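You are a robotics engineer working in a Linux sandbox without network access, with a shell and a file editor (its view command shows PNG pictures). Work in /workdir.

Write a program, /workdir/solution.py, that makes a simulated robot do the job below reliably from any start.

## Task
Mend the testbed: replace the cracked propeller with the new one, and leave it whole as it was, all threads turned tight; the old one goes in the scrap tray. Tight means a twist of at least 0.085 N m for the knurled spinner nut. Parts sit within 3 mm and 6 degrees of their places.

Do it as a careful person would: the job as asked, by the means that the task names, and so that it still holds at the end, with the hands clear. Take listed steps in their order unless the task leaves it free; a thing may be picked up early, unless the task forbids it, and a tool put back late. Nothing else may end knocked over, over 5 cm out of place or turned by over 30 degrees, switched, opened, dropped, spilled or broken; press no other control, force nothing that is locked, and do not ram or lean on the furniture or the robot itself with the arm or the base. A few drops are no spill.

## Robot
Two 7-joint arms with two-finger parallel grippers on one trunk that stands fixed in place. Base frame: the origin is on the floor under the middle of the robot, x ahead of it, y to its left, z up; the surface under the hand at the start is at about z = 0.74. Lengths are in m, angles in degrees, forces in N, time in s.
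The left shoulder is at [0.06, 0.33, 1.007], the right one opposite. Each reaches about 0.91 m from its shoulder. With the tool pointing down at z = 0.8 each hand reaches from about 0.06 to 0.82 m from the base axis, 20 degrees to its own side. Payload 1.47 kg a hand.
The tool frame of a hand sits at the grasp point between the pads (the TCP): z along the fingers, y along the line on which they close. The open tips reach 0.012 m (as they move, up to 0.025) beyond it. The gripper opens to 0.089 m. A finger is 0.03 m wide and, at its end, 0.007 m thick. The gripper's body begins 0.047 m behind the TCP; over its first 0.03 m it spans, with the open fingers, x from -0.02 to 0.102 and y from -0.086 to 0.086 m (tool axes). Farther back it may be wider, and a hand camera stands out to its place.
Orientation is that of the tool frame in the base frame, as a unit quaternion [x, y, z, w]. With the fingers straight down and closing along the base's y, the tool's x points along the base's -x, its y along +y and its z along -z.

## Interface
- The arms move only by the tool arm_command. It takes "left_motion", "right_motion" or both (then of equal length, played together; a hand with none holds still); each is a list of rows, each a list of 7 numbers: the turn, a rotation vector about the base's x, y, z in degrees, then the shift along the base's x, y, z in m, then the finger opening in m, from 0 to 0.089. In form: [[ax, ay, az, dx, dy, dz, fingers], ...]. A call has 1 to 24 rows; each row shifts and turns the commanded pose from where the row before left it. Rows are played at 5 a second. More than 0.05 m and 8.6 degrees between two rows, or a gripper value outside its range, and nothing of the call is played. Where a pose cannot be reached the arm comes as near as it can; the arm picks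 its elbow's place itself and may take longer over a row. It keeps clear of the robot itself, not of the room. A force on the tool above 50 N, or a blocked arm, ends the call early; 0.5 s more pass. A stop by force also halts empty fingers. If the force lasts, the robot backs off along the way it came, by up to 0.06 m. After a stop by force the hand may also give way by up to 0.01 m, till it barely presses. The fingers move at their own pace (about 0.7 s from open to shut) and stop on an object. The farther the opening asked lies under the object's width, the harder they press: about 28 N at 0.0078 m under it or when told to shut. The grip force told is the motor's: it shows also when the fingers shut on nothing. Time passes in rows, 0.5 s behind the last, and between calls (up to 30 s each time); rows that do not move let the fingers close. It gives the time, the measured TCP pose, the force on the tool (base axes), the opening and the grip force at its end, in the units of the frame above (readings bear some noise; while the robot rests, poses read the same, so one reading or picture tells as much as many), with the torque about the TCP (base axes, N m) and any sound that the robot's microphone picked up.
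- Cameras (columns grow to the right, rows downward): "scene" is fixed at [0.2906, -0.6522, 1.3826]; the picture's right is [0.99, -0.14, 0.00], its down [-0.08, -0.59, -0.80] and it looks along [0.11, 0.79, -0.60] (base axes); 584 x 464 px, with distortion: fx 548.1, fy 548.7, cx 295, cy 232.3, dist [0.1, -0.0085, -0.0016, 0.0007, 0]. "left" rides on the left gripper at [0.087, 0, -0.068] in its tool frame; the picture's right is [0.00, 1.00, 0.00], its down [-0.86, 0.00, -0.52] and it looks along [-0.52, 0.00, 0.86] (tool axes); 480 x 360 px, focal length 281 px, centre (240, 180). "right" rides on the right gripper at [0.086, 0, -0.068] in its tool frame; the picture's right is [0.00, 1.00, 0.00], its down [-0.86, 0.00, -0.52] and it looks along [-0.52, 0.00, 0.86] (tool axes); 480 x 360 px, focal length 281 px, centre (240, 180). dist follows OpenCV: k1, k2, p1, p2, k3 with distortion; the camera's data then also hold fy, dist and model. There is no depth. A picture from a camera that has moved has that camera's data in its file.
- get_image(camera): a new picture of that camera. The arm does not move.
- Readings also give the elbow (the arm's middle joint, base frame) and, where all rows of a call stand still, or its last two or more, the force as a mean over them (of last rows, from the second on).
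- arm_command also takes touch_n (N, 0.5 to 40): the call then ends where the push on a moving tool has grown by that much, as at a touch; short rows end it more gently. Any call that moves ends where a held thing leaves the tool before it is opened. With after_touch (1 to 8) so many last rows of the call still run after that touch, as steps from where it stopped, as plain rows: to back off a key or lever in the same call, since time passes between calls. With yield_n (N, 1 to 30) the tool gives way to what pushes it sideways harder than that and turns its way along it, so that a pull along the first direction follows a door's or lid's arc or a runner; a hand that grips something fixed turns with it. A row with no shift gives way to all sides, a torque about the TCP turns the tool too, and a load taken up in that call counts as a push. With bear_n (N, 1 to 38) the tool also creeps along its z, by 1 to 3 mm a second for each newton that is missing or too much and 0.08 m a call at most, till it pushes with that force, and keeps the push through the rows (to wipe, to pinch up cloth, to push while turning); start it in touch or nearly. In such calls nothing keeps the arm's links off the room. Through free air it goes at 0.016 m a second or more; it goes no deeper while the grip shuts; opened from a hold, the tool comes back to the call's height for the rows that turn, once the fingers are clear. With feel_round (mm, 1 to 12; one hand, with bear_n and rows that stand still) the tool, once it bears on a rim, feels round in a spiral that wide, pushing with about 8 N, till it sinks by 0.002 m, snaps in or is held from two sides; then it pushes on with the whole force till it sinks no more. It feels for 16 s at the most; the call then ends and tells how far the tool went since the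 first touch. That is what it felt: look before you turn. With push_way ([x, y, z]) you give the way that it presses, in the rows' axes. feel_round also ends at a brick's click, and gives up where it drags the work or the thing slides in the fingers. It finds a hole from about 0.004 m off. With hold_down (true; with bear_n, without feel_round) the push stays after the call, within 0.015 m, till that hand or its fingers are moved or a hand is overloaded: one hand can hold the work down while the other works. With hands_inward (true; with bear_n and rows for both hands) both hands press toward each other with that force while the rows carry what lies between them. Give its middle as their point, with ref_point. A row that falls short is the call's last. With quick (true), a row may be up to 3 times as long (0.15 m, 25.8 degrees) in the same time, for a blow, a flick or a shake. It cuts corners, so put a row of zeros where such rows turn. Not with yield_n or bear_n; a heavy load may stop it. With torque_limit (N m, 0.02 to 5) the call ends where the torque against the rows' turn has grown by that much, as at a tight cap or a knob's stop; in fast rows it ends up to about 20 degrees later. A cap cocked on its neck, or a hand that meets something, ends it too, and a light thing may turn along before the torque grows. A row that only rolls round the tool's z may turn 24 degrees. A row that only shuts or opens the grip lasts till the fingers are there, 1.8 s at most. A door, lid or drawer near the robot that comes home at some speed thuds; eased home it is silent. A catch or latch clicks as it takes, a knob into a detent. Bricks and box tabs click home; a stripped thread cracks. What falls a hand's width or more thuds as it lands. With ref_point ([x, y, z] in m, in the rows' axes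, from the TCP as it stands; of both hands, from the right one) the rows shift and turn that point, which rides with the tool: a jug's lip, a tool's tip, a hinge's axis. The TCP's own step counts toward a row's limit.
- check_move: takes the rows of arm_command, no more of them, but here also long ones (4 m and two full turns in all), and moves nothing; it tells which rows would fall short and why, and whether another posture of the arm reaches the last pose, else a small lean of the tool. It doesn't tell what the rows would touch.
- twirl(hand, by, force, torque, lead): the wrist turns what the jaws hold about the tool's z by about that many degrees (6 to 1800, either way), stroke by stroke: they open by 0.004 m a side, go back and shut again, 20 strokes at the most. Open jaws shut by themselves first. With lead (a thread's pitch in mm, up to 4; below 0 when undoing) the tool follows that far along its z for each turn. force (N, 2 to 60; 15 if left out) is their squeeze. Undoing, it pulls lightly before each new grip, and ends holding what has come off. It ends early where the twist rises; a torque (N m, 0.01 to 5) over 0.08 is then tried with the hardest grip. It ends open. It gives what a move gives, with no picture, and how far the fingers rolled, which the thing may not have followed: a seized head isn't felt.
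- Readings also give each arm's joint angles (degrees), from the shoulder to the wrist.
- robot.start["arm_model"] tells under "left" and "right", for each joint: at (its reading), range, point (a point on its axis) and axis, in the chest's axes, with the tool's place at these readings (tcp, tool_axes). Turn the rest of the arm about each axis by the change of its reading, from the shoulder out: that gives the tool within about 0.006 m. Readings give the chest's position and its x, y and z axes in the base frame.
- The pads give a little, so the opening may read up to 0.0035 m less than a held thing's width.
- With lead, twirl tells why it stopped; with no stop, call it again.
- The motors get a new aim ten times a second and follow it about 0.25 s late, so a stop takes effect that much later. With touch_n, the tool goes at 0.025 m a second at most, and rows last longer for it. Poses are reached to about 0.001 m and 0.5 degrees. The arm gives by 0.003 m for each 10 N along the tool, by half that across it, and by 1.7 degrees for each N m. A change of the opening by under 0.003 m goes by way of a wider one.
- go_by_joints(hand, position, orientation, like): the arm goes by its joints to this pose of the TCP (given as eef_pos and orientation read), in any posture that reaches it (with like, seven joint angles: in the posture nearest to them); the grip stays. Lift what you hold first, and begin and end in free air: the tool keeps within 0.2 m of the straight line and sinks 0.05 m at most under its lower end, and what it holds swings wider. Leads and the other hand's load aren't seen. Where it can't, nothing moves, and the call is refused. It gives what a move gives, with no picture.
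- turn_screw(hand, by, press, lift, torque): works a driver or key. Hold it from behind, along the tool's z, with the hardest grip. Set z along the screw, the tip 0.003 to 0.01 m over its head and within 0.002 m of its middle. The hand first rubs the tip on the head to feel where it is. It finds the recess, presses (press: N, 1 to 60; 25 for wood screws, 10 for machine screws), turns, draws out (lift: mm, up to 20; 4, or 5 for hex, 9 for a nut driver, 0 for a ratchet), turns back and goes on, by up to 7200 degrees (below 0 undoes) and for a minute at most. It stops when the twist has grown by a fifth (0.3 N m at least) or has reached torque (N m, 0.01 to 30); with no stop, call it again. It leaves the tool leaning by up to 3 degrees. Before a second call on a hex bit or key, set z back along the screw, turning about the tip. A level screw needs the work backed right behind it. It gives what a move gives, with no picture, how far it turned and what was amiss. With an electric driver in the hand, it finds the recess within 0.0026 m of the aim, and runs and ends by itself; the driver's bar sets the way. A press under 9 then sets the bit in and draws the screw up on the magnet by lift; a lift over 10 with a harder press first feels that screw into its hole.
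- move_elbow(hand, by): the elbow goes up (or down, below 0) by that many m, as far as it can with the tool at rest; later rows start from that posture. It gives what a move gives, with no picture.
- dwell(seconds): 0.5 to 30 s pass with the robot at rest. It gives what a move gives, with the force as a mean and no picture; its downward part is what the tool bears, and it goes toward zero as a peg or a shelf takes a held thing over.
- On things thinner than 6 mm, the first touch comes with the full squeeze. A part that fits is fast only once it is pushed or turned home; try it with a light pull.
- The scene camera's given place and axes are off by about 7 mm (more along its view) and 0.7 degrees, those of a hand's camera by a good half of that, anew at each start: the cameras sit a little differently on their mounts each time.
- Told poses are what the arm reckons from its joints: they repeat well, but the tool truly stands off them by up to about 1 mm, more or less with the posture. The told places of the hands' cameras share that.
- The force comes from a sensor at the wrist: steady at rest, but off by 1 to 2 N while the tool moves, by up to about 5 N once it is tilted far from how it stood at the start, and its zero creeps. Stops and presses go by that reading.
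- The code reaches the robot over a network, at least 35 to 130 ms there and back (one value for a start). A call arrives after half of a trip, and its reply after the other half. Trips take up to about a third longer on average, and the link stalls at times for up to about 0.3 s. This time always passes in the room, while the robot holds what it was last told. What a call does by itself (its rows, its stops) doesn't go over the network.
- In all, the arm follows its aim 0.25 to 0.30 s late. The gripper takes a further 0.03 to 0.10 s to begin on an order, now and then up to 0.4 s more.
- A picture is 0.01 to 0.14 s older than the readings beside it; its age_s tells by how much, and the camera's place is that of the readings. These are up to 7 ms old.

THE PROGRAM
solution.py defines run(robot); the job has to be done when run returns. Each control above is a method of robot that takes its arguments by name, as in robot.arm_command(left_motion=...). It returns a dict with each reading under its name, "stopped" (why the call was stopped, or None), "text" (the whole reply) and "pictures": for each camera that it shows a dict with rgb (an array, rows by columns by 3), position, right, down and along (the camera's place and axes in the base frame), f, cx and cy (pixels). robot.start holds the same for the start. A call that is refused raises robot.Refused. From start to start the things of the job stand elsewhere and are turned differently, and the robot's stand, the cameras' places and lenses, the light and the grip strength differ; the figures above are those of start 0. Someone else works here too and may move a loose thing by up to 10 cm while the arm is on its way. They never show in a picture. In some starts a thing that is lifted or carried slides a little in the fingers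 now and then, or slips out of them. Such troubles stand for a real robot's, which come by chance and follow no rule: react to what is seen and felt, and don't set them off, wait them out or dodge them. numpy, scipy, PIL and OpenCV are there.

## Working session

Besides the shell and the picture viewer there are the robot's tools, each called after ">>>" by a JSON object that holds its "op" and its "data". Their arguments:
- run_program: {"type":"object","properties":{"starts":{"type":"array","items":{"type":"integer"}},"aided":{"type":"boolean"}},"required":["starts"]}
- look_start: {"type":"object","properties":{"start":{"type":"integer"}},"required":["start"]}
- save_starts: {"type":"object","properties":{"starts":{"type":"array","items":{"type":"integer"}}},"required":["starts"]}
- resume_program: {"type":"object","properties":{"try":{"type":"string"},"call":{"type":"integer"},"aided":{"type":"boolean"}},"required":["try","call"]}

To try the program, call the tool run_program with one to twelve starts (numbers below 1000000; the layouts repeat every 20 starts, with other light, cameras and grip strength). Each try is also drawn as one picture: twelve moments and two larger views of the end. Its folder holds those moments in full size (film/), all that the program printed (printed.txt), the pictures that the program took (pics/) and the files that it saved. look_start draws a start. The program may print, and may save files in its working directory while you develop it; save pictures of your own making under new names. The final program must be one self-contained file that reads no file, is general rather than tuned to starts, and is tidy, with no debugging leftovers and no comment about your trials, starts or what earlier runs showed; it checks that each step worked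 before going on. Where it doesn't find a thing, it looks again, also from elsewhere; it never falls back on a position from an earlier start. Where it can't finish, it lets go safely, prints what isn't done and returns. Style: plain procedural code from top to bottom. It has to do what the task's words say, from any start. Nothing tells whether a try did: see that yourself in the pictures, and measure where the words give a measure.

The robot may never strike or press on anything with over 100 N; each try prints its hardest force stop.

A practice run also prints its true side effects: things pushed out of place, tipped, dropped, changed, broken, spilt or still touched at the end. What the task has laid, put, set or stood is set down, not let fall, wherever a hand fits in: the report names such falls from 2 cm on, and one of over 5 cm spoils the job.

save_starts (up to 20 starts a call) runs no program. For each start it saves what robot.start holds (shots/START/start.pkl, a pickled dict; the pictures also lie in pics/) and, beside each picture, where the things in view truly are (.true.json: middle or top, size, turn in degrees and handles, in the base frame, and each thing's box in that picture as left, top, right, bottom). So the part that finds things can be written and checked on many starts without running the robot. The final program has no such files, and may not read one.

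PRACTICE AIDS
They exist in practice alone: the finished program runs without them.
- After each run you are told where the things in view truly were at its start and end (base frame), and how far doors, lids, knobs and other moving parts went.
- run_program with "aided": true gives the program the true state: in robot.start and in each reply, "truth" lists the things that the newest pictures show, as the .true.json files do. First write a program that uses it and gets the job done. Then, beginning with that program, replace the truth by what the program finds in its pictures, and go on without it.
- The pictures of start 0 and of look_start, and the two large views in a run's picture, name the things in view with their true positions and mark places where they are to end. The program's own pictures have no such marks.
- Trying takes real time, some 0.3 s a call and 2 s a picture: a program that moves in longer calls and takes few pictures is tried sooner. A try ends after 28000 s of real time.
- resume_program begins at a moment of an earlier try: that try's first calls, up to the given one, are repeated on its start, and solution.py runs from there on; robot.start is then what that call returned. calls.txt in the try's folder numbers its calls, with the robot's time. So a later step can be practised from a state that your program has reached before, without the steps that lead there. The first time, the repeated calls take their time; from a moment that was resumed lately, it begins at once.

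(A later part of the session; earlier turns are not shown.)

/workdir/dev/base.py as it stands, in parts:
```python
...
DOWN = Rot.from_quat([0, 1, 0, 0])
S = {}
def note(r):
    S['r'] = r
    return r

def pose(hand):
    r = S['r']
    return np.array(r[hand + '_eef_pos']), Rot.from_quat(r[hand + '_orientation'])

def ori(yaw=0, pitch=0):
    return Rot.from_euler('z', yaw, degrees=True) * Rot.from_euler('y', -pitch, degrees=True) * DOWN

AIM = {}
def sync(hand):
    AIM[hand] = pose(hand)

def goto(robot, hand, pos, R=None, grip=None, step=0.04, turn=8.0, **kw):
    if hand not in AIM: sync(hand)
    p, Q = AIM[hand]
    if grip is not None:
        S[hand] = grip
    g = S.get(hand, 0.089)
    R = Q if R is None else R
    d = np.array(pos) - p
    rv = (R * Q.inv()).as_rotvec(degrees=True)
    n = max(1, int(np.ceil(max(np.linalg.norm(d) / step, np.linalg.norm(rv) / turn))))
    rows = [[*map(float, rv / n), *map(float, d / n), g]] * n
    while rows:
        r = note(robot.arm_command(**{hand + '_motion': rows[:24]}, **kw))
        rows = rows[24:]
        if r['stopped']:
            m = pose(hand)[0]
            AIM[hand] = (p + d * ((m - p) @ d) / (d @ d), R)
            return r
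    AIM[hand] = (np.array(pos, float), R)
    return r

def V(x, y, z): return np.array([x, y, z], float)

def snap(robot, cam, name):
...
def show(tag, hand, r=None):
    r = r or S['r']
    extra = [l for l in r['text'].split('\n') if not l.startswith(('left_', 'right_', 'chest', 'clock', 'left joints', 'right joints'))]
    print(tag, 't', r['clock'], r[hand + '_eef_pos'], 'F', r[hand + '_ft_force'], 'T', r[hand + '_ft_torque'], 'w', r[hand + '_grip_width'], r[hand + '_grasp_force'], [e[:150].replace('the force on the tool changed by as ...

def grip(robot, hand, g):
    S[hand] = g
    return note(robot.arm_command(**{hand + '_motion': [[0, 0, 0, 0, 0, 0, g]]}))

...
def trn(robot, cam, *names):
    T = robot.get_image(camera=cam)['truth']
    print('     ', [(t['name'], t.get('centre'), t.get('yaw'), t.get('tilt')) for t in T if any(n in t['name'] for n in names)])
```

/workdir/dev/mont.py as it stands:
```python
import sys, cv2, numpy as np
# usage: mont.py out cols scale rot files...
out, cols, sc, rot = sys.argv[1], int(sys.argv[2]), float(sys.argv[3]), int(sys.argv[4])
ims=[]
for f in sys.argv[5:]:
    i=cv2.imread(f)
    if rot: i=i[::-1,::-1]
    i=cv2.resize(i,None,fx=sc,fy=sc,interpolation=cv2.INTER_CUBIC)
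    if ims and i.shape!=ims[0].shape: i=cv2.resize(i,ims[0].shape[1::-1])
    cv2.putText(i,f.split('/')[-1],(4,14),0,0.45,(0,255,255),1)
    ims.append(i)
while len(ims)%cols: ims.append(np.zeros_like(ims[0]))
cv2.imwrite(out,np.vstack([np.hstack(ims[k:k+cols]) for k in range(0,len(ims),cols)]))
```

View /tmp/a.png

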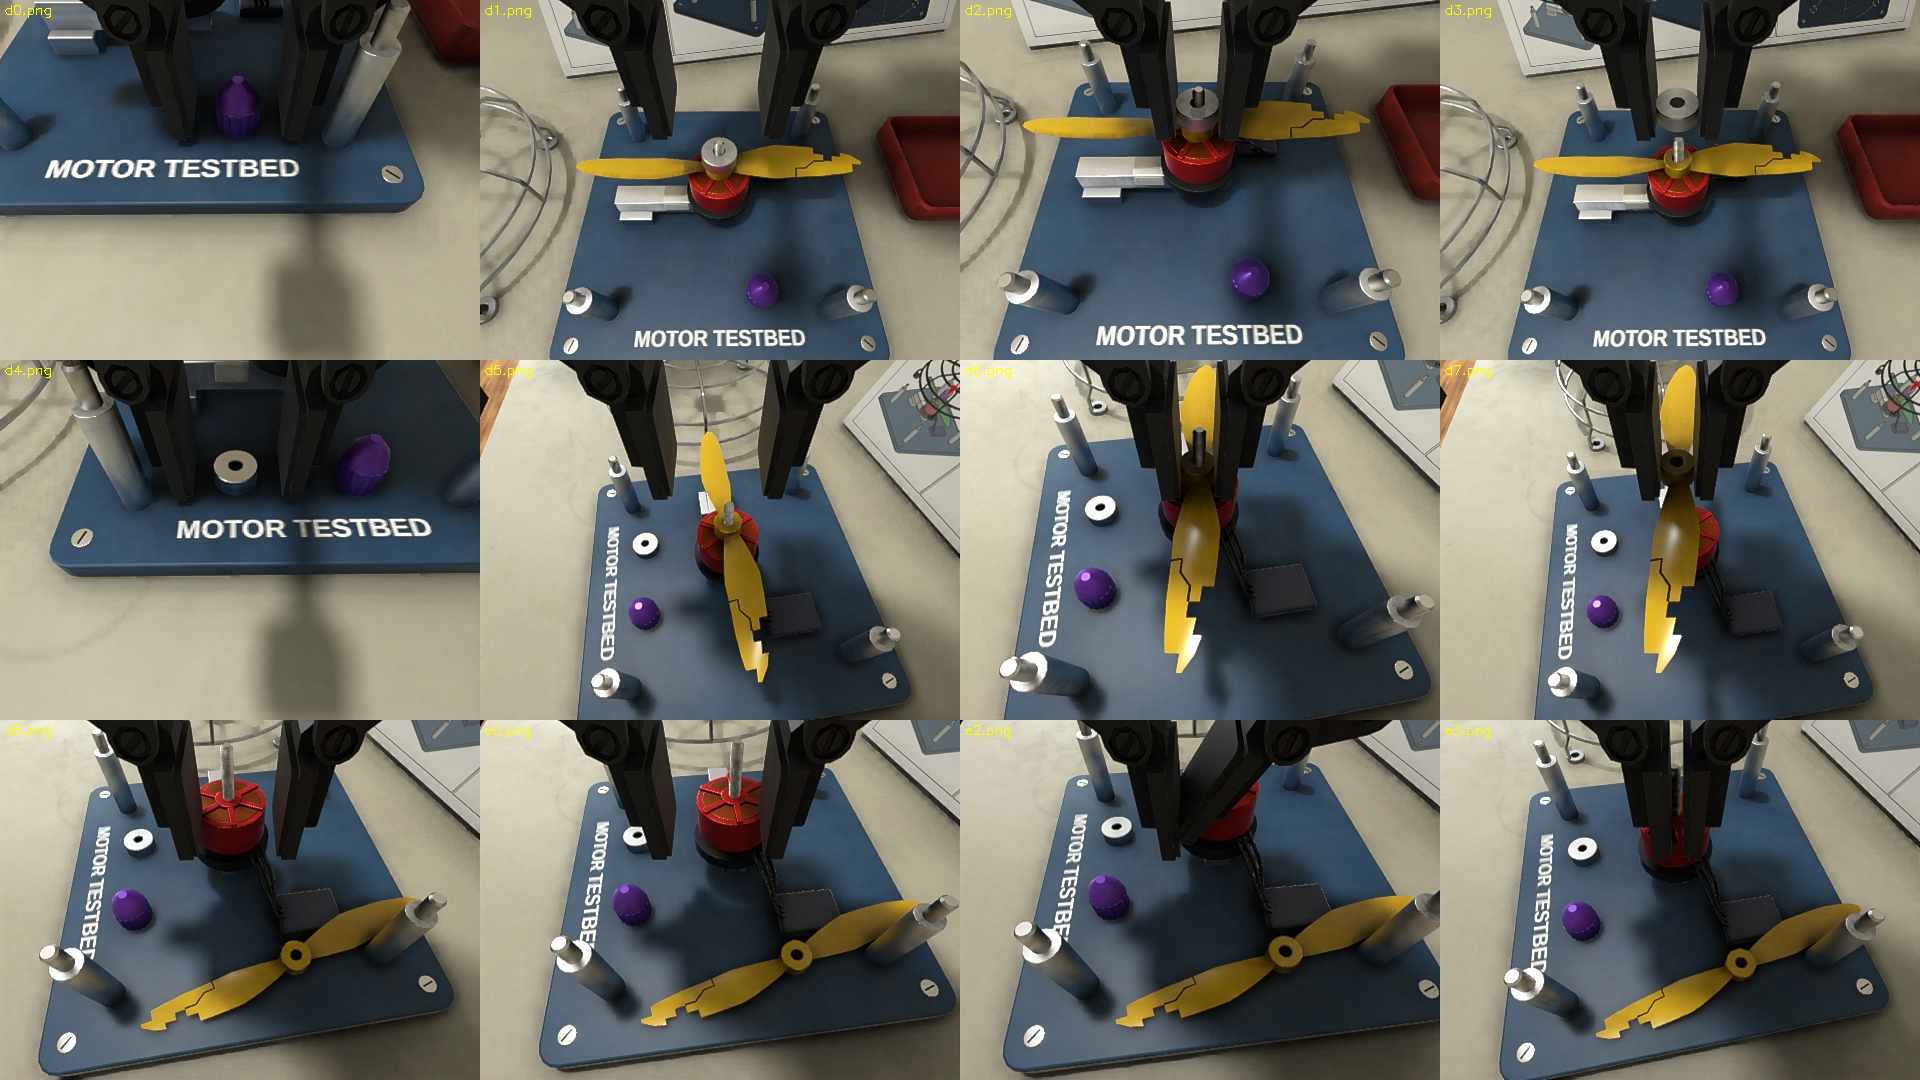

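```bash
cd /workdir; python3 - <<'EOF'
s=open('dev/base.py').read()
s=s.replace("""    AIM[hand] = (np.array(pos, float), R)
""","""    AIM[hand] = (np.array(pos, float), R)
    m, M = pose(hand)
    if np.linalg.norm(m - pos) > 0.004 or (M * R.inv()).magnitude() > 0.04:
        raise RuntimeError('short ' + r['text'])
""")
s=s.replace("""        if r['stopped']:
""","""        if r['stopped']:
            if 'touch_n' not in kw: raise RuntimeError(r['stopped'])
""")
s=s.replace("[e[:150].replace(","[e.replace(")
open('dev/base.py','w').write(s)
EOF
grep -n "" runs/007_start0/calls.txt | sed -n 80,90p
cat dev/base.py > solution.py; cat >> solution.py <<'EOF'

def run(robot):
    note(robot.start)
    h = 'right'
    c = np.array([0.463, 0.1, 0.0])
    S[h] = 0.035
    sync(h)
    show('s', h)
    goto(robot, h, c + V(-0.055, 0.025, 0.87), ori(0, 0))
    goto(robot, h, c + V(0, 0, 0.87), ori(-90, 0))
    snap(robot, h, 'd5')
    goto(robot, h, c + V(0, 0, 0.8285))
    snap(robot, h, 'd5b')
    grip(robot, h, 0.004)
    show('prop', h)
    snap(robot, h, 'd6')
    goto(robot, h, c + V(0, 0, 0.868), step=0.004)
    show('prop up', h); trn(robot, h, 'cracked')
    snap(robot, h, 'd7')
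    goto(robot, h, V(0.498, -0.13, 0.868))
    goto(robot, h, V(0.498, -0.13, 0.785))
    goto(robot, h, V(0.498, -0.13, 0.76), touch_n=2, step=0.002)
    show('prop down', h); trn(robot, h, 'cracked')
    grip(robot, h, 0.03)
    goto(robot, h, V(0.498, -0.13, 0.868))
    snap(robot, h, 'd8'); trn(robot, h, 'cracked')
    goto(robot, h, V(0.355, -0.116, 0.85), ori(-57, 0), 0.035)
    snap(robot, h, 'e0')
    goto(robot, h, V(0.355, -0.116, 0.7785))
    snap(robot, h, 'e1')
    grip(robot, h, 0.004)
    show('new', h)
    snap(robot, h, 'e2')
    goto(robot, h, V(0.355, -0.116, 0.80), step=0.004)
    goto(robot, h, V(0.355, -0.116, 0.87))
    snap(robot, h, 'e2b')
    show('new', h); trn(robot, h, 'new', 'block')
    goto(robot, h, c + V(0, 0, 0.87), ori(-90, 0))
    snap(robot, h, 'e3'); trn(robot, h, 'new', 'block')
EOF
```

```text
80:80 273.3 s get_image
81:81 274.4 s arm_command
82:82 275.6 s arm_command
83:83 278.1 s arm_command
84:84 278.2 s get_image
85:85 279.3 s arm_command
86:86 279.4 s get_image
87:87 280.8 s arm_command
88:88 284.0 s arm_command
89:89 284.1 s get_image
90:90 285.2 s arm_command
```

>>> {"op": "resume_program", "data": {"try": "007_start0", "call": 86, "aided": true}}

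```text
start 0: the program ran to its end; ended at 309 s after 31 calls; force stops 0; side effects: ts new is still touched; picture: runs/008_start0/film.png
truly, at the start (base frame, m): new propeller middle [0.355, -0.116, 0.756], turned -57.0 degrees; thick washer middle [0.463, 0.1, 0.815], turned -90.0 degrees; wire guard middle [0.463, 0.1, 0.833], turned -90.0 degrees; knurled spinner nut middle [0.463, 0.1, 0.83], turned -90.0 degrees; cracked propeller middle [0.463, 0.1, 0.806], turned -90.0 degrees; scrap top [0.498, -0.13, 0.744], turned -90.0 degrees; propeller block middle [0.355, -0.116, 0.748], turned -57.0 degrees; scrap tray middle [0.498, -0.13, 0.751], turned -90.0 degrees; motor carton middle [0.388, -0.34, 0.75], turned -84.0 degrees
truly, at the end (base frame, m): new propeller middle [0.461, 0.1, 0.848], turned -90.0 degrees; thick washer middle [0.408, 0.126, 0.754], turned -90.0 degrees; wire guard middle [0.464, 0.31, 0.781], turned -90.0 degrees; knurled spinner nut middle [0.407, 0.076, 0.761], turned 22.0 degrees; cracked propeller middle [0.497, -0.129, 0.748], turned -88.0 degrees; scrap top [0.498, -0.13, 0.744], turned -90.0 degrees; scrap tray middle [0.498, -0.13, 0.751], turned -90.0 degrees; propeller block middle [0.354, -0.117, 0.748], turned -57.0 degrees; testbed leaflet middle [0.743, 0.063, 0.873], turned -79.0 degrees; blue plug middle [0.415, 0.537, 0.746], turned -180.0 degrees; green plug middle [0.36, 0.57, 0.746], turned -180.0 degrees; yellow plug middle [0.525, 0.52, 0.746], turned -180.0 degrees; red plug middle [0.47, 0.582, 0.746], turned -180.0 degrees
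truly, parts that move: teal mailer left inner wall turns from 90 (shut) to 0 (open) degrees: -0 at the start, -0 to -0 on the way, -0 at the end
s t 279.4 [0.4091, 0.1251, 0.7775] F [2.3, -1.8, 0.4] T [0.11, 0.09, -0.08] w 0.0348 0.1 ['taken']
prop t 286.5 [0.4626, 0.0999, 0.828] F [1.8, -1.6, 0.1] T [-0.01, -0.03, -0.02] w 0.0144 26.8 []
prop up t 289.3 [0.4617, 0.1004, 0.8678] F [0.2, -0.1, -0.3] T [0.0, 0.03, -0.02] w 0.0144 26.0 []
      [('cracked propeller', [0.462, 0.101, 0.846], -88.0, 0)]
prop down t 295.3 [0.497, -0.129, 0.7698] F [0.1, -0.2, 0.2] T [0.02, 0.04, -0.02] w 0.0144 27.0 ['stopped in row 9 (right hand): touch']
      [('cracked propeller', [0.497, -0.129, 0.749], -88.0, 0)]
      [('cracked propeller', [0.497, -0.129, 0.748], -88.0, 0)]
new t 302.8 [0.3534, -0.1157, 0.7783] F [0.3, 0.0, 0.0] T [0.0, 0.05, -0.02] w 0.0144 27.6 []
new t 305.9 [0.3535, -0.1158, 0.8701] F [0.0, 0.3, -0.4] T [-0.05, 0.0, -0.02] w 0.0144 27.6 []
      [('new propeller', [0.355, -0.116, 0.848], -57.0, 0), ('propeller block', [0.354, -0.117, 0.748], -57.0, 0)]
      [('new propeller', [0.461, 0.1, 0.848], -90.0, 0), ('propeller block', [0.354, -0.117, 0.748], -57.0, 0)]
```

```bash
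cd /workdir; python3 dev/mont.py /tmp/a.png 4 1.0 1 runs/008_start0/d[5678].png runs/008_start0/e[0123].png; tail -1 runs/008_start0/calls.txt
```

```text
117 308.6 s get_image
```

View /tmp/a.png

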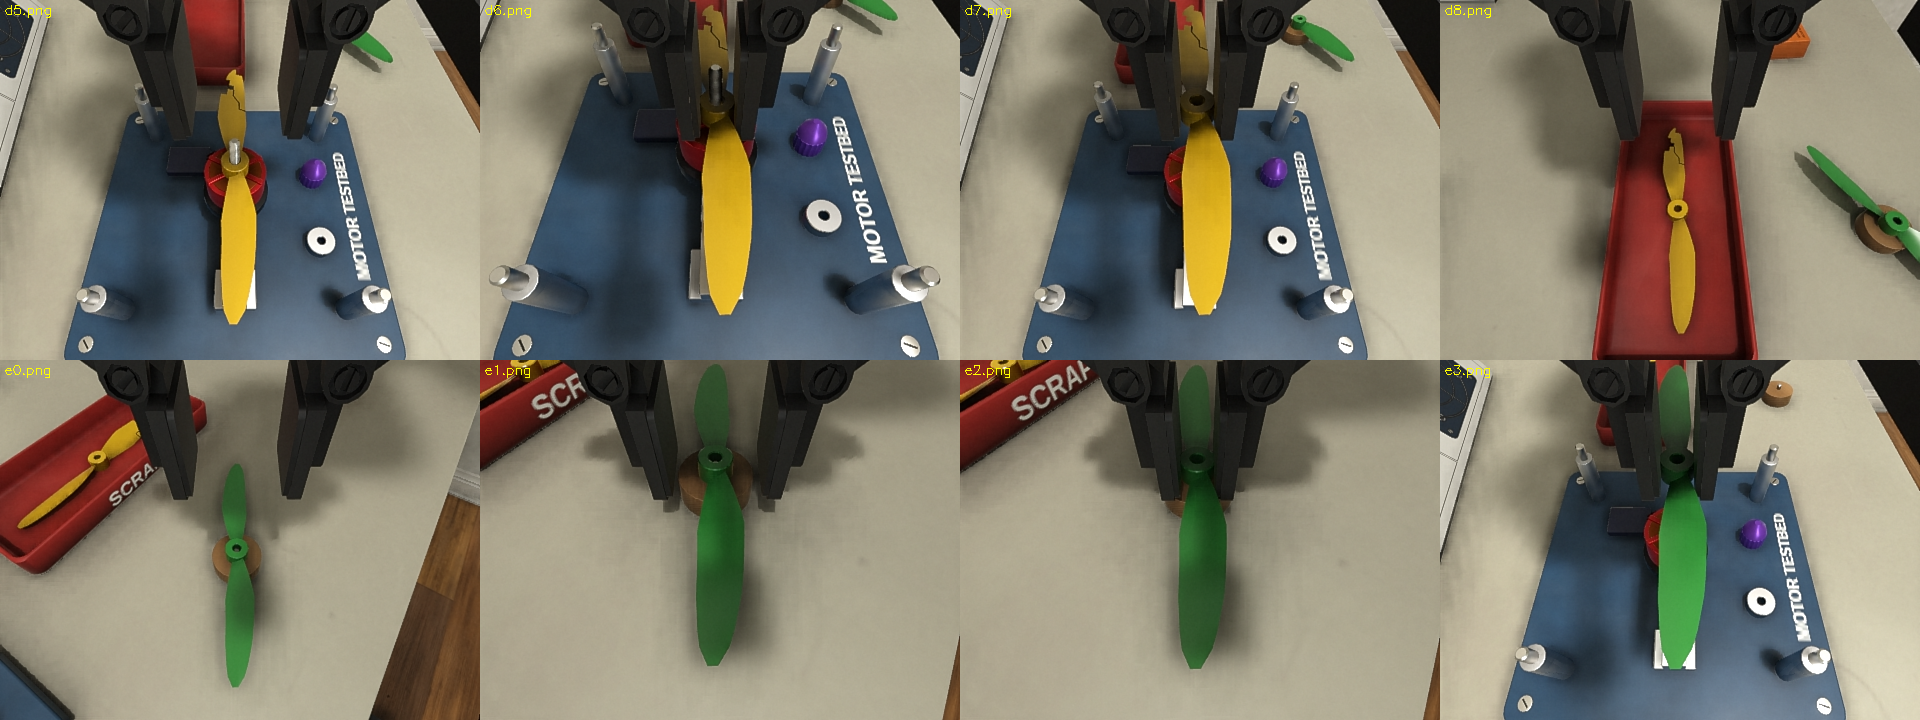

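```bash
cd /workdir; cat dev/base.py > solution.py; cat >> solution.py <<'EOF'

def run(robot):
    note(robot.start)
    h = 'right'
    c = np.array([0.4630, 0.1, 0.0])
    S[h] = 0.004
    sync(h)
    for dx, dy in [(0,0), (1, 0), (-1, 0), (0, 1), (0, -1), (2, 0), (-2, 0), (0, 2), (0, -2), (3, 0), (0, 3)]:
        o = V(dx, dy, 0) / 1000
        goto(robot, h, c + o + V(0, 0, 0.858), ori(-90, 0), step=0.01)
        goto(robot, h, c + o + V(0, 0, 0.838), touch_n=3, step=0.001)
        show(f'{dx} {dy}', h); trn(robot, h, 'new')
        goto(robot, h, c + o + V(0, 0, 0.858), step=0.005)
EOF
```

```text
(no output)
```

>>> {"op": "resume_program", "data": {"try": "008_start0", "call": 117, "aided": true}}

```text
start 0: the program ran to its end; ended at 367 s after 44 calls; force stops 0; side effects: ts new is still touched; picture: runs/009_start0/film.png
truly, at the start (base frame, m): new propeller middle [0.355, -0.116, 0.756], turned -57.0 degrees; thick washer middle [0.463, 0.1, 0.815], turned -90.0 degrees; wire guard middle [0.463, 0.1, 0.833], turned -90.0 degrees; knurled spinner nut middle [0.463, 0.1, 0.83], turned -90.0 degrees; cracked propeller middle [0.463, 0.1, 0.806], turned -90.0 degrees; scrap top [0.498, -0.13, 0.744], turned -90.0 degrees; propeller block middle [0.355, -0.116, 0.748], turned -57.0 degrees; scrap tray middle [0.498, -0.13, 0.751], turned -90.0 degrees; motor carton middle [0.388, -0.34, 0.75], turned -84.0 degrees
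truly, at the end (base frame, m): new propeller middle [0.463, 0.102, 0.837], turned -95.0 degrees; thick washer middle [0.408, 0.126, 0.754], turned -90.0 degrees; wire guard middle [0.464, 0.31, 0.781], turned -90.0 degrees; knurled spinner nut middle [0.407, 0.076, 0.761], turned 22.0 degrees; cracked propeller middle [0.497, -0.129, 0.748], turned -88.0 degrees; scrap top [0.498, -0.13, 0.744], turned -90.0 degrees; scrap tray middle [0.498, -0.13, 0.751], turned -90.0 degrees; propeller block middle [0.354, -0.117, 0.748], turned -57.0 degrees; testbed leaflet middle [0.743, 0.063, 0.873], turned -79.0 degrees; blue plug middle [0.415, 0.537, 0.746], turned -180.0 degrees; green plug middle [0.36, 0.57, 0.746], turned -180.0 degrees; yellow plug middle [0.525, 0.52, 0.746], turned -180.0 degrees; red plug middle [0.47, 0.582, 0.746], turned -180.0 degrees
0 0 t 314.6 [0.4631, 0.1006, 0.8371] F [0.8, 1.0, -0.4] T [0.02, 0.05, -0.02] w 0.0144 28.3 []
      [('new propeller', [0.463, 0.1, 0.816], -95.0, 0)]
1 0 t 319.8 [0.4645, 0.1007, 0.8519] F [0.2, 0.0, 0.3] T [0.0, 0.05, -0.02] w 0.0144 28.3 ['stopped in row 9 (right hand): touch']
      [('new propeller', [0.464, 0.1, 0.831], -95.0, 0)]
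-1 0 t 325.0 [0.4626, 0.1008, 0.8482] F [0.8, 1.4, -0.8] T [0.0, 0.0, -0.02] w 0.0144 28.3 ['stopped in row 12 (right hand): touch']
      [('new propeller', [0.463, 0.1, 0.827], -95.0, 0)]
0 1 t 332.0 [0.4633, 0.1014, 0.8379] F [-0.2, 0.0, -0.3] T [0.01, -0.02, -0.02] w 0.0144 27.9 []
      [('new propeller', [0.463, 0.1, 0.816], -95.0, 0)]
0 -1 t 337.3 [0.4635, 0.0994, 0.8522] F [0.0, -0.1, 0.2] T [0.02, -0.01, -0.03] w 0.0144 27.8 ['stopped in row 9 (right hand): touch']
      [('new propeller', [0.463, 0.098, 0.831], -95.0, 0)]
2 0 t 341.9 [0.4655, 0.1002, 0.852] F [-0.2, -0.4, 0.1] T [0.02, 0.0, -0.02] w 0.0144 27.7 ['stopped in row 9 (right hand): touch']
      [('new propeller', [0.465, 0.099, 0.831], -95.0, 0)]
-2 0 t 346.7 [0.4611, 0.1005, 0.8521] F [0.2, 0.2, 0.5] T [-0.02, 0.03, -0.02] w 0.0144 28.3 ['stopped in row 10 (right hand): touch']
      [('new propeller', [0.461, 0.099, 0.83], -95.0, 0)]
0 2 t 351.4 [0.4634, 0.1019, 0.8515] F [-0.4, -0.2, 0.1] T [-0.04, -0.01, -0.02] w 0.0144 28.0 ['stopped in row 10 (right hand): touch']
      [('new propeller', [0.463, 0.101, 0.83], -95.0, 0)]
0 -2 t 356.1 [0.4632, 0.0987, 0.8521] F [-0.1, -0.3, 0.6] T [0.02, 0.0, -0.02] w 0.0144 28.0 ['stopped in row 10 (right hand): touch']
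      [('new propeller', [0.463, 0.098, 0.831], -95.0, 0)]
3 0 t 360.8 [0.4659, 0.1004, 0.8521] F [0.3, 0.2, 0.4] T [-0.01, 0.05, -0.02] w 0.0144 27.6 ['stopped in row 10 (right hand): touch']
      [('new propeller', [0.466, 0.099, 0.831], -95.0, 0)]
0 3 t 365.4 [0.4631, 0.1033, 0.8521] F [0.1, -0.2, 0.0] T [0.02, 0.03, -0.02] w 0.0144 28.0 ['stopped in row 9 (right hand): touch']
      [('new propeller', [0.463, 0.102, 0.831], -95.0, 0)]
```

```bash
cd /workdir; cat dev/base.py > solution.py; cat >> solution.py <<'EOF'

def run(robot):
    note(robot.start)
    h = 'right'
    c = np.array([0.4630, 0.1, 0.0])
    S[h] = 0.004
    sync(h)
    trn(robot, h, 'new')
    goto(robot, h, c + V(0, 0, 0.858), ori(-90, 0), step=0.01)
    trn(robot, h, 'new')
    snap(robot, h, 'f0')
    for dx, dy in [(2, 0), (-1.5, 2), (0, -3)]:
        o = V(dx, dy, 0) / 1000
        goto(robot, h, c + o + V(0, 0, 0.858), ori(-90, 0), step=0.01)
        goto(robot, h, c + o + V(0, 0, 0.838), touch_n=3, step=0.001)
        show(f'{dx} {dy}', h); trn(robot, h, 'new')
        r = note(robot.arm_command(right_motion=[[0,0,0,0,0,0,S[h]]] * 2, bear_n=6, feel_round=4))
        show('feel', h); trn(robot, h, 'new')
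        sync(h)
        p = pose(h)[0]
        goto(robot, h, V(p[0], p[1], 0.858), step=0.005)
    goto(robot, h, V(p[0], p[1], 0.82), touch_n=3, step=0.001)
    show('seat', h)
    grip(robot, h, 0.03)
    goto(robot, h, V(p[0], p[1], 0.87))
    trn(robot, h, 'new')
    snap(robot, h, 'f1')
EOF
```

```text
(no output)
```

>>> {"op": "resume_program", "data": {"try": "008_start0", "call": 117, "aided": true}}

```text
start 0: the program ran to its end; ended at 358 s after 27 calls; force stops 0; side effects: none; picture: runs/010_start0/film.png
truly, at the start (base frame, m): new propeller middle [0.355, -0.116, 0.756], turned -57.0 degrees; thick washer middle [0.463, 0.1, 0.815], turned -90.0 degrees; wire guard middle [0.463, 0.1, 0.833], turned -90.0 degrees; knurled spinner nut middle [0.463, 0.1, 0.83], turned -90.0 degrees; cracked propeller middle [0.463, 0.1, 0.806], turned -90.0 degrees; scrap top [0.498, -0.13, 0.744], turned -90.0 degrees; propeller block middle [0.355, -0.116, 0.748], turned -57.0 degrees; scrap tray middle [0.498, -0.13, 0.751], turned -90.0 degrees; motor carton middle [0.388, -0.34, 0.75], turned -84.0 degrees
truly, at the end (base frame, m): new propeller middle [0.463, 0.101, 0.806], turned -96.0 degrees; thick washer middle [0.408, 0.126, 0.754], turned -90.0 degrees; wire guard middle [0.464, 0.31, 0.781], turned -90.0 degrees; knurled spinner nut middle [0.407, 0.076, 0.761], turned 22.0 degrees; cracked propeller middle [0.497, -0.129, 0.748], turned -88.0 degrees; scrap top [0.498, -0.13, 0.744], turned -90.0 degrees; scrap tray middle [0.498, -0.13, 0.751], turned -90.0 degrees; propeller block middle [0.354, -0.117, 0.748], turned -57.0 degrees; testbed leaflet middle [0.743, 0.063, 0.873], turned -79.0 degrees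; blue plug middle [0.415, 0.537, 0.746], turned -180.0 degrees; green plug middle [0.36, 0.57, 0.746], turned -180.0 degrees; yellow plug middle [0.525, 0.52, 0.746], turned -180.0 degrees; red plug middle [0.47, 0.582, 0.746], turned -180.0 degrees
      [('new propeller', [0.461, 0.099, 0.848], -95.0, 0)]
      [('new propeller', [0.463, 0.099, 0.837], -95.0, 0)]
2 0 t 313.7 [0.4652, 0.1002, 0.8523] F [0.2, 0.1, 0.5] T [-0.02, 0.04, -0.02] w 0.0144 28.0 ['stopped in row 10 (right hand): touch']
      [('new propeller', [0.465, 0.099, 0.831], -95.0, 0)]
feel t 322.7 [0.4626, 0.1015, 0.8284] F [0.1, -0.2, 0.7] T [-0.03, 0.02, -0.02] w 0.0144 27.9 ['the right tool went since the first touch: [-0.003, 0.0008, -0.024]', 'stopped in row 2 (right hand): it sank and bears again, or is held from two sides; the commanded pose is now the measured one']
      [('new propeller', [0.463, 0.1, 0.807], -95.0, 0)]
-1.5 2 t 328.1 [0.4626, 0.102, 0.8516] F [0.3, -0.1, 0.4] T [-0.01, -0.02, -0.02] w 0.0144 27.6 ['stopped in row 9 (right hand): touch']
      [('new propeller', [0.462, 0.101, 0.83], -95.0, 0)]
feel t 338.3 [0.4624, 0.1008, 0.8281] F [1.6, -0.1, 0.2] T [-0.01, 0.01, -0.02] w 0.0144 28.1 ['the right tool went since the first touch: [-0.0002, -0.0007, 0.0]', 'stopped in row 2 (right hand): it sank and bears again, or is held from two sides; the commanded pose is now the measured one']
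      [('new propeller', [0.462, 0.1, 0.807], -95.0, 0)]
0 -3 t 343.8 [0.4633, 0.097, 0.8521] F [0.0, 0.2, 0.1] T [-0.02, 0.0, -0.02] w 0.0144 27.7 ['stopped in row 10 (right hand): touch']
      [('new propeller', [0.463, 0.096, 0.831], -95.0, 0)]
feel t 351.1 [0.4632, 0.1017, 0.828] F [-0.4, -0.3, 0.5] T [0.03, -0.04, -0.02] w 0.0144 28.4 ['the right tool went since the first touch: [-0.0006, 0.0042, -0.024]', 'stopped in row 2 (right hand): it sank and bears again, or is held from two sides; the commanded pose is now the measured one']
      [('new propeller', [0.463, 0.101, 0.807], -95.0, 0)]
seat t 356.0 [0.4632, 0.1018, 0.8508] F [-0.1, -0.2, -0.2] T [-0.01, 0.01, -0.02] w 0.0144 28.3 ['stopped in row 10 (right hand): touch']
      [('new propeller', [0.463, 0.101, 0.806], -96.0, 0)]
```

```bash
cd /workdir; tail -1 runs/010_start0/calls.txt; cat dev/base.py > solution.py; cat >> solution.py <<'EOF'

def run(robot):
    note(robot.start)
    h = 'right'
    c = np.array([0.4630, 0.1003, 0.0])
    S[h] = 0.028
    sync(h)
    w = V(0.408, 0.126, 0)
    goto(robot, h, w + V(0, 0, 0.87), ori(0, 0))
    goto(robot, h, w + V(0, 0, 0.7772))
    grip(robot, h, 0.008)
    show('washer', h)
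    goto(robot, h, w + V(0, 0, 0.86))
    goto(robot, h, c + V(0, 0, 0.858)); trn(robot, h, 'washer')
    goto(robot, h, c + V(0, 0, 0.83), touch_n=3, step=0.001)
    show('washer on', h); trn(robot, h, 'washer')
    if pose(h)[0][2] > 0.842:
        r = note(robot.arm_command(right_motion=[[0,0,0,0,0,0,S[h]]] * 2, bear_n=6, feel_round=4))
        show('feel', h); trn(robot, h, 'washer')
        sync(h)
    grip(robot, h, 0.028)
    goto(robot, h, c + V(0, 0, 0.87)); trn(robot, h, 'washer', 'new')
    w = V(0.4073, 0.0757, 0)
    goto(robot, h, w + V(0, 0, 0.87), ori(0, 0))
    goto(robot, h, w + V(0, 0, 0.7775))
    grip(robot, h, 0.008)
    show('nut', h)
    goto(robot, h, w + V(0, 0, 0.86))
    goto(robot, h, c + V(0, 0, 0.860)); trn(robot, h, 'nut')
    goto(robot, h, c + V(0, 0, 0.84), touch_n=3, step=0.001)
    show('nut on', h); trn(robot, h, 'nut')
    r = note(robot.arm_command(right_motion=[[0,0,0,0,0,0,S[h]]] * 2, bear_n=4, feel_round=3))
    show('feel', h); trn(robot, h, 'nut')
    for k in range(5):
        r = note(robot.twirl(hand='right', by=1800, force=20, lead=0.8, torque=0.11))
        show('tw', 'right'); trn(robot, h, 'nut', 'washer', 'new')
        if 'stopped' in r['text']: break
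    print(r['stopped'], [k for k in r if not k.startswith(('left','right'))])
EOF
```

```text
144 358.3 s get_image
```

>>> {"op": "resume_program", "data": {"try": "010_start0", "call": 144, "aided": true}}

```text
start 0: the program ran to its end; ended at 531 s after 27 calls; force stops 0; side effects: none; picture: runs/011_start0/film.png
truly, at the start (base frame, m): new propeller middle [0.355, -0.116, 0.756], turned -57.0 degrees; thick washer middle [0.463, 0.1, 0.815], turned -90.0 degrees; wire guard middle [0.463, 0.1, 0.833], turned -90.0 degrees; knurled spinner nut middle [0.463, 0.1, 0.83], turned -90.0 degrees; cracked propeller middle [0.463, 0.1, 0.806], turned -90.0 degrees; scrap top [0.498, -0.13, 0.744], turned -90.0 degrees; propeller block middle [0.355, -0.116, 0.748], turned -57.0 degrees; scrap tray middle [0.498, -0.13, 0.751], turned -90.0 degrees; motor carton middle [0.388, -0.34, 0.75], turned -84.0 degrees
truly, at the end (base frame, m): new propeller middle [0.463, 0.1, 0.806], turned -96.0 degrees; thick washer middle [0.463, 0.1, 0.815], turned -90.0 degrees; wire guard middle [0.464, 0.31, 0.781], turned -90.0 degrees; knurled spinner nut middle [0.463, 0.1, 0.83], turned -32.0 degrees; cracked propeller middle [0.497, -0.129, 0.748], turned -88.0 degrees; scrap top [0.498, -0.13, 0.744], turned -90.0 degrees; scrap tray middle [0.498, -0.13, 0.751], turned -90.0 degrees; propeller block middle [0.354, -0.117, 0.748], turned -57.0 degrees; testbed leaflet middle [0.743, 0.063, 0.873], turned -79.0 degrees; blue plug middle [0.415, 0.537, 0.746], turned -180.0 degrees; green plug middle [0.36, 0.57, 0.746], turned -180.0 degrees; yellow plug middle [0.525, 0.52, 0.746], turned -180.0 degrees; red plug middle [0.47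, 0.582, 0.746], turned -180.0 degrees
washer t 363.9 [0.4079, 0.1253, 0.7773] F [0.1, 0.0, -0.2] T [0.0, 0.04, -0.02] w 0.018 24.3 []
      [('thick washer', [0.464, 0.1, 0.834], -90.0, 0)]
washer on t 368.7 [0.463, 0.1, 0.8529] F [-0.2, 0.3, 0.0] T [-0.03, 0.01, -0.02] w 0.018 23.7 ['stopped in row 8 (right hand): touch']
      [('thick washer', [0.464, 0.1, 0.83], -90.0, 0)]
feel t 372.1 [0.4624, 0.0996, 0.8382] F [0.2, -0.2, 0.2] T [0.02, 0.03, -0.02] w 0.018 24.3 ['the right tool went since the first touch: [-0.0005, -0.0005, -0.0143]', 'stopped in row 2 (right hand): it sank and bears again, or is held from two sides; the commanded pose is now the measured one']
      [('thick washer', [0.463, 0.1, 0.815], -90.0, 1)]
      [('new propeller', [0.463, 0.1, 0.806], -96.0, 0), ('thick washer', [0.463, 0.1, 0.815], -90.0, 0)]
nut t 379.6 [0.4079, 0.0758, 0.7773] F [0.1, 0.2, -0.1] T [-0.04, 0.02, -0.02] w 0.0168 22.8 []
      [('knurled spinner nut', [0.462, 0.101, 0.844], 22.0, 0)]
nut on t 384.8 [0.4635, 0.0999, 0.8517] F [0.6, -0.1, -0.1] T [-0.07, 0.08, -0.02] w 0.0168 22.1 ['stopped in row 10 (right hand): touch']
      [('knurled spinner nut', [0.463, 0.1, 0.835], 22.0, 0)]
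feel t 393.6 [0.4636, 0.0995, 0.8514] F [-0.4, 0.0, 0.4] T [0.0, -0.03, -0.02] w 0.0168 22.7 ['the right tool went since the first touch: [0.0001, -0.0005, -0.0003]', 'stopped in row 2 (right hand): it sank and bears again, or is held from two sides; the commanded pose is now the measured one']
      [('knurled spinner nut', [0.463, 0.1, 0.835], 23.0, 0)]
tw t 455.4 [0.4633, 0.1002, 0.8486] F [0.0, -0.1, -0.5] T [0.01, 0.01, -0.01] w 0.026 0.0 ['fingers rolled: 1210.0', 'strokes: 7']
      [('new propeller', [0.463, 0.1, 0.806], -96.0, 0), ('thick washer', [0.463, 0.1, 0.815], -90.0, 0), ('knurled spinner nut', [0.463, 0.1, 0.833], -107.0, 0)]
tw t 530.5 [0.4625, 0.0998, 0.8463] F [-0.1, 0.3, -0.4] T [-0.05, -0.01, -0.02] w 0.026 0.1 ['fingers rolled: 1001.0', 'strokes: 8', 'stopped: the twist at the wrist rose to the torque asked for']
      [('new propeller', [0.463, 0.1, 0.806], -96.0, 0), ('thick washer', [0.463, 0.1, 0.815], -90.0, 0), ('knurled spinner nut', [0.463, 0.1, 0.83], -32.0, 0)]
the twist at the wrist rose to the torque asked for ['stopped', 'text', 'clock', 'chest position', 'chest axes', 'fingers rolled', 'strokes', 'truth', 'pictures']
```

```bash
cd /workdir; tail -1 runs/011_start0/calls.txt; cat dev/base.py > solution.py; cat >> solution.py <<'EOF'

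def run(robot):
    note(robot.start)
    h = 'right'
    def tz():
        return np.round(np.mean([robot.dwell(seconds=0.5)['right_ft_torque'][2] for _ in range(3)]), 3)
    print('free', tz())
    grip(robot, h, 0.0)
    print('gripped', tz())
    for k in range(16):
        r = note(robot.arm_command(right_motion=[[0, 0, -1.5, 0, 0, 0, 0]]))
        T = robot.get_image(camera=h)['truth']
        print(k, np.round((pose(h)[1] * DOWN.inv()).as_rotvec(degrees=True)[2], 1), r['right_ft_torque'][2], tz(), [t['yaw'] for t in T if t['name'].split()[-1] in ('nut', 'washer') or t['name'] == 'new propeller'], [l for l in r['text'].split('\n') if 'sound' in l or 'hear' in l])
EOF
```

```text
171 530.6 s get_image
```

>>> {"op": "resume_program", "data": {"try": "011_start0", "call": 171, "aided": true}}

```text
start 0: the program ran to its end; ended at 618 s after 87 calls; force stops 0; side effects: ts nut is still touched; picture: runs/012_start0/film.png
truly, at the start (base frame, m): new propeller middle [0.355, -0.116, 0.756], turned -57.0 degrees; thick washer middle [0.463, 0.1, 0.815], turned -90.0 degrees; wire guard middle [0.463, 0.1, 0.833], turned -90.0 degrees; knurled spinner nut middle [0.463, 0.1, 0.83], turned -90.0 degrees; cracked propeller middle [0.463, 0.1, 0.806], turned -90.0 degrees; scrap top [0.498, -0.13, 0.744], turned -90.0 degrees; propeller block middle [0.355, -0.116, 0.748], turned -57.0 degrees; scrap tray middle [0.498, -0.13, 0.751], turned -90.0 degrees; motor carton middle [0.388, -0.34, 0.75], turned -84.0 degrees
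truly, at the end (base frame, m): new propeller middle [0.463, 0.101, 0.806], turned -96.0 degrees; thick washer middle [0.463, 0.1, 0.815], turned -90.0 degrees; wire guard middle [0.464, 0.31, 0.781], turned -90.0 degrees; knurled spinner nut middle [0.463, 0.1, 0.83], turned 8.0 degrees; cracked propeller middle [0.497, -0.129, 0.748], turned -88.0 degrees; scrap top [0.498, -0.13, 0.744], turned -90.0 degrees; scrap tray middle [0.498, -0.13, 0.751], turned -90.0 degrees; propeller block middle [0.354, -0.117, 0.748], turned -57.0 degrees; testbed leaflet middle [0.743, 0.063, 0.873], turned -79.0 degrees; blue plug middle [0.415, 0.537, 0.746], turned -180.0 degrees; green plug middle [0.36, 0.57, 0.746], turned -180.0 degrees; yellow plug middle [0.525, 0.52, 0.746], turned -180.0 degrees; red plug middle [0.47, 0.582, 0.746], turned -180.0 degrees
free -0.023
gripped -0.067
0 -146.6 0.09 0.047 [-96.0, -90.0, 11.0] []
1 -148.1 0.13 0.06 [-96.0, -90.0, 10.0] []
2 -149.7 0.07 0.06 [-96.0, -90.0, 9.0] []
3 -151.3 0.13 0.06 [-96.0, -90.0, 8.0] []
4 -152.5 0.22 0.1 [-96.0, -90.0, 8.0] []
5 -154.0 0.26 0.16 [-96.0, -90.0, 8.0] []
6 -155.5 0.18 0.163 [-96.0, -90.0, 8.0] []
7 -157.2 0.2 0.133 [-96.0, -90.0, 8.0] []
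8 -158.4 0.18 0.09 [-96.0, -90.0, 8.0] []
9 -160.0 0.2 0.07 [-96.0, -90.0, 8.0] []
10 -161.8 0.19 0.053 [-96.0, -90.0, 8.0] []
11 -163.2 0.19 0.08 [-96.0, -90.0, 8.0] []
12 -164.8 0.11 0.08 [-96.0, -90.0, 8.0] []
13 -166.1 0.16 0.08 [-96.0, -90.0, 8.0] []
14 -167.7 0.14 0.017 [-96.0, -90.0, 8.0] []
15 -169.3 0.08 0.017 [-96.0, -90.0, 8.0] []
```

```bash
cd /workdir; cat dev/base.py > solution.py; cat >> solution.py <<'EOF'

def run(robot):
    note(robot.start)
    h = 'right'
    trn(robot, h, 'nut')
    r = note(robot.twirl(hand='right', by=360, force=20, lead=0.8, torque=0.15))
    show('tw', 'right'); trn(robot, h, 'nut', 'washer', 'new')
    c = np.array([0.4630, 0.1, 0.0])
    S[h] = 0.03
    sync(h)
    goto(robot, h, c + V(0, 0, 0.95))
    goto(robot, h, V(0.35, -0.3, 1.05), ori(0, 0))
    h = 'left'
    S[h] = 0.05
    goto(robot, h, V(0.4637, 0.3103, 0.95), ori(0, 0))
    goto(robot, h, V(0.4637, 0.3103, 0.828))
    grip(robot, h, 0)
    goto(robot, h, V(0.4637, 0.3103, 0.95))
    goto(robot, h, c + V(0, 0, 0.95))
    for dx, dy, a in [(0, 0, 0), (1, 0, 0), (2, 0, 0), (0, -1, 0), (0, -2, 0), (0, 0, 1), (0, 0, -1), (0, 0, 2), (0, 3, 0)]:
        o = V(dx, dy, 0) / 1000
        goto(robot, h, c + o + V(0, 0, 0.90), ori(a, 0), step=0.01)
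        goto(robot, h, c + o + V(0, 0, 0.872), touch_n=3, step=0.001)
        show(f'{dx} {dy} {a}', h); trn(robot, h, 'guard')
        if pose(h)[0][2] > 0.884:
            r = note(robot.arm_command(left_motion=[[0,0,0,0,0,0,S[h]]] * 2, bear_n=4, feel_round=4))
            show('   feel', h); trn(robot, h, 'guard')
            sync(h)
        p = AIM[h][0]
        goto(robot, h, V(p[0], p[1], 0.90), step=0.005)
EOF
```

```text
(no output)
```

>>> {"op": "resume_program", "data": {"try": "011_start0", "call": 171, "aided": true}}

```text
start 0: the program ran to its end; ended at 683 s after 62 calls; force stops 0; side effects: ts guard is still touched; picture: runs/013_start0/film.png
truly, at the start (base frame, m): new propeller middle [0.355, -0.116, 0.756], turned -57.0 degrees; thick washer middle [0.463, 0.1, 0.815], turned -90.0 degrees; wire guard middle [0.463, 0.1, 0.833], turned -90.0 degrees; knurled spinner nut middle [0.463, 0.1, 0.83], turned -90.0 degrees; cracked propeller middle [0.463, 0.1, 0.806], turned -90.0 degrees; scrap top [0.498, -0.13, 0.744], turned -90.0 degrees; propeller block middle [0.355, -0.116, 0.748], turned -57.0 degrees; scrap tray middle [0.498, -0.13, 0.751], turned -90.0 degrees; motor carton middle [0.388, -0.34, 0.75], turned -84.0 degrees
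truly, at the end (base frame, m): new propeller middle [0.463, 0.101, 0.806], turned -96.0 degrees; thick washer middle [0.463, 0.1, 0.815], turned -90.0 degrees; wire guard middle [0.466, 0.102, 0.854], turned -99.0 degrees; knurled spinner nut middle [0.463, 0.1, 0.83], turned 8.0 degrees; cracked propeller middle [0.497, -0.129, 0.748], turned -88.0 degrees; scrap top [0.498, -0.13, 0.744], turned -90.0 degrees; scrap tray middle [0.498, -0.13, 0.751], turned -90.0 degrees; testbed leaflet middle [0.743, 0.063, 0.873], turned -79.0 degrees; propeller block middle [0.354, -0.117, 0.748], turned -57.0 degrees; motor carton middle [0.388, -0.34, 0.75], turned -84.0 degrees; teal mailer left inner wall middle [0.399, -0.449, 0.741], turned to -0.0 degrees (shut 90.0, open 0.0); teal mailer left wall top middle [0.399, -0.482, 0.741], turned to -0.0 degrees (shut 90.0, open 0.0); teal mailer left outer wall middle [0.399, -0.516, 0.741], turned to -0.0 degrees (shut 90.0, open 0.0); teal mailer left front ear middle [0.321, -0.529, 0.741], turned to -0.0 degrees (shut 90.0, open 0.0); teal mailer left back ear middle [0.477, -0.529, 0.741], turned to 0.0 degrees (shut 90.0, open 0.0); teal mailer left lid wing middle [0.556, -0.536, 0.741], turned to 0.0 degrees (shut 90.0, open 0.0)
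truly, parts that move: teal mailer left inner wall turns from 90 (shut) to 0 (open) degrees: -0 at the start, -0 to -0 on the way, -0 at the end; teal mailer left wall top turns from 90 (shut) to 0 (open) degrees: -0 at the start, -0 to -0 on the way, -0 at the end; teal mailer left outer wall turns from 90 (shut) to 0 (open) degrees: -0 at the start, -0 to -0 on the way, -0 at the end; teal mailer left front ear turns from 90 (shut) to 0 (open) degrees: -0 at the start, -0 to -0 on the way, -0 at the end; teal mailer left back ear turns from 90 (shut) to 0 (open) degrees: 0 at the start, 0 to 0 on the way, 0 at the end; teal mailer left lid wing turns from 90 (shut) to 0 (open) degrees: 0 at the start, 0 to 0 on the way, 0 at the end
d): it sank and bears again, or is held from two sides; the commanded pose is now the measured one']
      [('wire guard', [0.463, 0.1, 0.833], -90.0, 0)]
0 -2 0 t 615.7 [0.4639, 0.0982, 0.8901] F [0.1, -0.1, 0.6] T [0.05, 0.03, 0.02] w 0.024 27.9 ['stopped in row 13 (left hand): touch']
      [('wire guard', [0.465, 0.098, 0.844], -90.0, 0)]
   feel t 621.9 [0.462, 0.1001, 0.8793] F [0.3, -0.2, 1.2] T [-0.03, 0.06, -0.03] w 0.024 28.2 ['the left tool went since the first touch: [-0.0019, 0.0021, -0.011]', 'stopped in row 2 (left hand): it sank and bears again, or is held from two sides; the commanded pose is now the measured one']
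      [('wire guard', [0.463, 0.1, 0.833], -90.0, 0)]
0 0 1 t 627.7 [0.463, 0.1, 0.8894] F [0.1, -0.3, -0.6] T [-0.01, 0.05, -0.01] w 0.024 28.2 ['stopped in row 12 (left hand): touch']
      [('wire guard', [0.464, 0.1, 0.843], -90.0, 0)]
   feel t 645.9 [0.4611, 0.1008, 0.8796] F [1.4, -1.2, 0.9] T [0.05, 0.04, 0.01] w 0.024 28.1 ['the left tool went since the first touch: [-0.0016, 0.0007, 0.0002]', 'stopped in row 2 (left hand): it sank and bears again, or is held from two sides; the commanded pose is now the measured one']
      [('wire guard', [0.462, 0.101, 0.833], -90.0, 0)]
0 0 -1 t 652.0 [0.463, 0.1002, 0.8901] F [0.3, -0.5, 0.2] T [0.05, -0.03, -0.01] w 0.024 28.2 ['stopped in row 13 (left hand): touch']
      [('wire guard', [0.464, 0.1, 0.844], -95.0, 0)]
   feel t 659.7 [0.46, 0.1023, 0.8788] F [0.1, -0.4, -0.4] T [0.07, 0.04, 0.01] w 0.024 27.9 ['the left tool went since the first touch: [-0.0033, 0.0023, -0.0115]', 'stopped in row 2 (left hand): it sank and bears again, or is held from two sides; the commanded pose is now the measured one']
      [('wire guard', [0.461, 0.102, 0.832], -98.0, 1)]
0 0 2 t 665.7 [0.463, 0.0993, 0.8903] F [0.2, -0.4, 0.3] T [0.04, 0.08, 0.01] w 0.024 28.4 ['stopped in row 13 (left hand): touch']
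      [('wire guard', [0.465, 0.099, 0.844], -94.0, 0)]
   feel t 672.2 [0.4602, 0.0995, 0.8789] F [-0.9, -0.1, 0.8] T [0.11, 0.02, -0.01] w 0.0236 27.9 ['the left tool went since the first touch: [-0.0029, 0.0001, -0.0114]', 'stopped in row 2 (left hand): it sank and bears again, or is held from two sides; the commanded pose is now the measured one']
      [('wire guard', [0.462, 0.1, 0.833], -98.0, 0)]
0 3 0 t 680.6 [0.4639, 0.1024, 0.8777] F [-0.1, -0.3, -0.7] T [0.01, 0.02, 0.0] w 0.0236 27.5 ['stopped in row 24 (left hand): touch']
      [('wire guard', [0.466, 0.102, 0.832], -99.0, 1)]
```

```bash
cd /workdir; head -16 runs/013_start0/printed.txt | cut -c1-260
```

```text
      [('knurled spinner nut', [0.463, 0.1, 0.83], 11.0, 0)]
tw t 549.4 [0.4635, 0.1001, 0.8459] F [-0.4, 0.2, -0.1] T [-0.03, -0.05, -0.01] w 0.026 0.1 ['fingers rolled: 1.0', 'strokes: 2', 'stopped: the twist at the wrist rose to the torque asked for']
      [('new propeller', [0.463, 0.101, 0.806], -96.0, 0), ('thick washer', [0.463, 0.1, 0.815], -90.0, 0), ('knurled spinner nut', [0.463, 0.1, 0.83], 8.0, 0)]
0 0 0 t 568.5 [0.4623, 0.0996, 0.8896] F [0.0, -0.3, -0.5] T [0.02, 0.01, 0.0] w 0.024 27.9 ['stopped in row 12 (left hand): touch']
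      [('wire guard', [0.463, 0.1, 0.843], -90.0, 0)]
   feel t 575.3 [0.4609, 0.0999, 0.8798] F [0.5, 0.0, 1.0] T [0.07, -0.02, -0.04] w 0.024 27.9 ['the left tool went since the first touch: [-0.0015, 0.0003, -0.0002]', 'stopped in row 2 (left hand): it sank and bears again, or is held from two sides; the comma
      [('wire guard', [0.462, 0.1, 0.833], -90.0, 0)]
1 0 0 t 580.9 [0.4642, 0.1002, 0.8912] F [0.0, -0.3, -0.7] T [0.02, 0.02, -0.01] w 0.024 27.8 ['stopped in row 11 (left hand): touch']
      [('wire guard', [0.465, 0.1, 0.845], -90.0, 0)]
   feel t 586.5 [0.4625, 0.1, 0.8794] F [0.2, 0.3, 1.1] T [-0.09, 0.07, -0.02] w 0.024 28.0 ['the left tool went since the first touch: [-0.0024, 0.0, -0.0112]', 'stopped in row 2 (left hand): it sank and bears again, or is held from two sides; the commanded p
      [('wire guard', [0.463, 0.1, 0.833], -90.0, 0)]
2 0 0 t 592.4 [0.4652, 0.0994, 0.8905] F [0.2, -0.3, 0.7] T [0.04, 0.08, -0.01] w 0.024 27.7 ['stopped in row 13 (left hand): touch']
      [('wire guard', [0.466, 0.1, 0.844], -90.0, 0)]
   feel t 598.3 [0.4628, 0.0996, 0.8794] F [-0.1, -0.3, 0.8] T [-0.08, 0.07, -0.01] w 0.024 27.8 ['the left tool went since the first touch: [-0.0023, 0.0001, -0.0111]', 'stopped in row 2 (left hand): it sank and bears again, or is held from two sides; the com
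      [('wire guard', [0.463, 0.1, 0.833], -90.0, 0)]
0 -1 0 t 604.2 [0.4636, 0.0987, 0.8905] F [-0.8, -0.1, 2.3] T [0.02, 0.09, -0.02] w 0.024 27.9 ['stopped in row 13 (left hand): touch']
```

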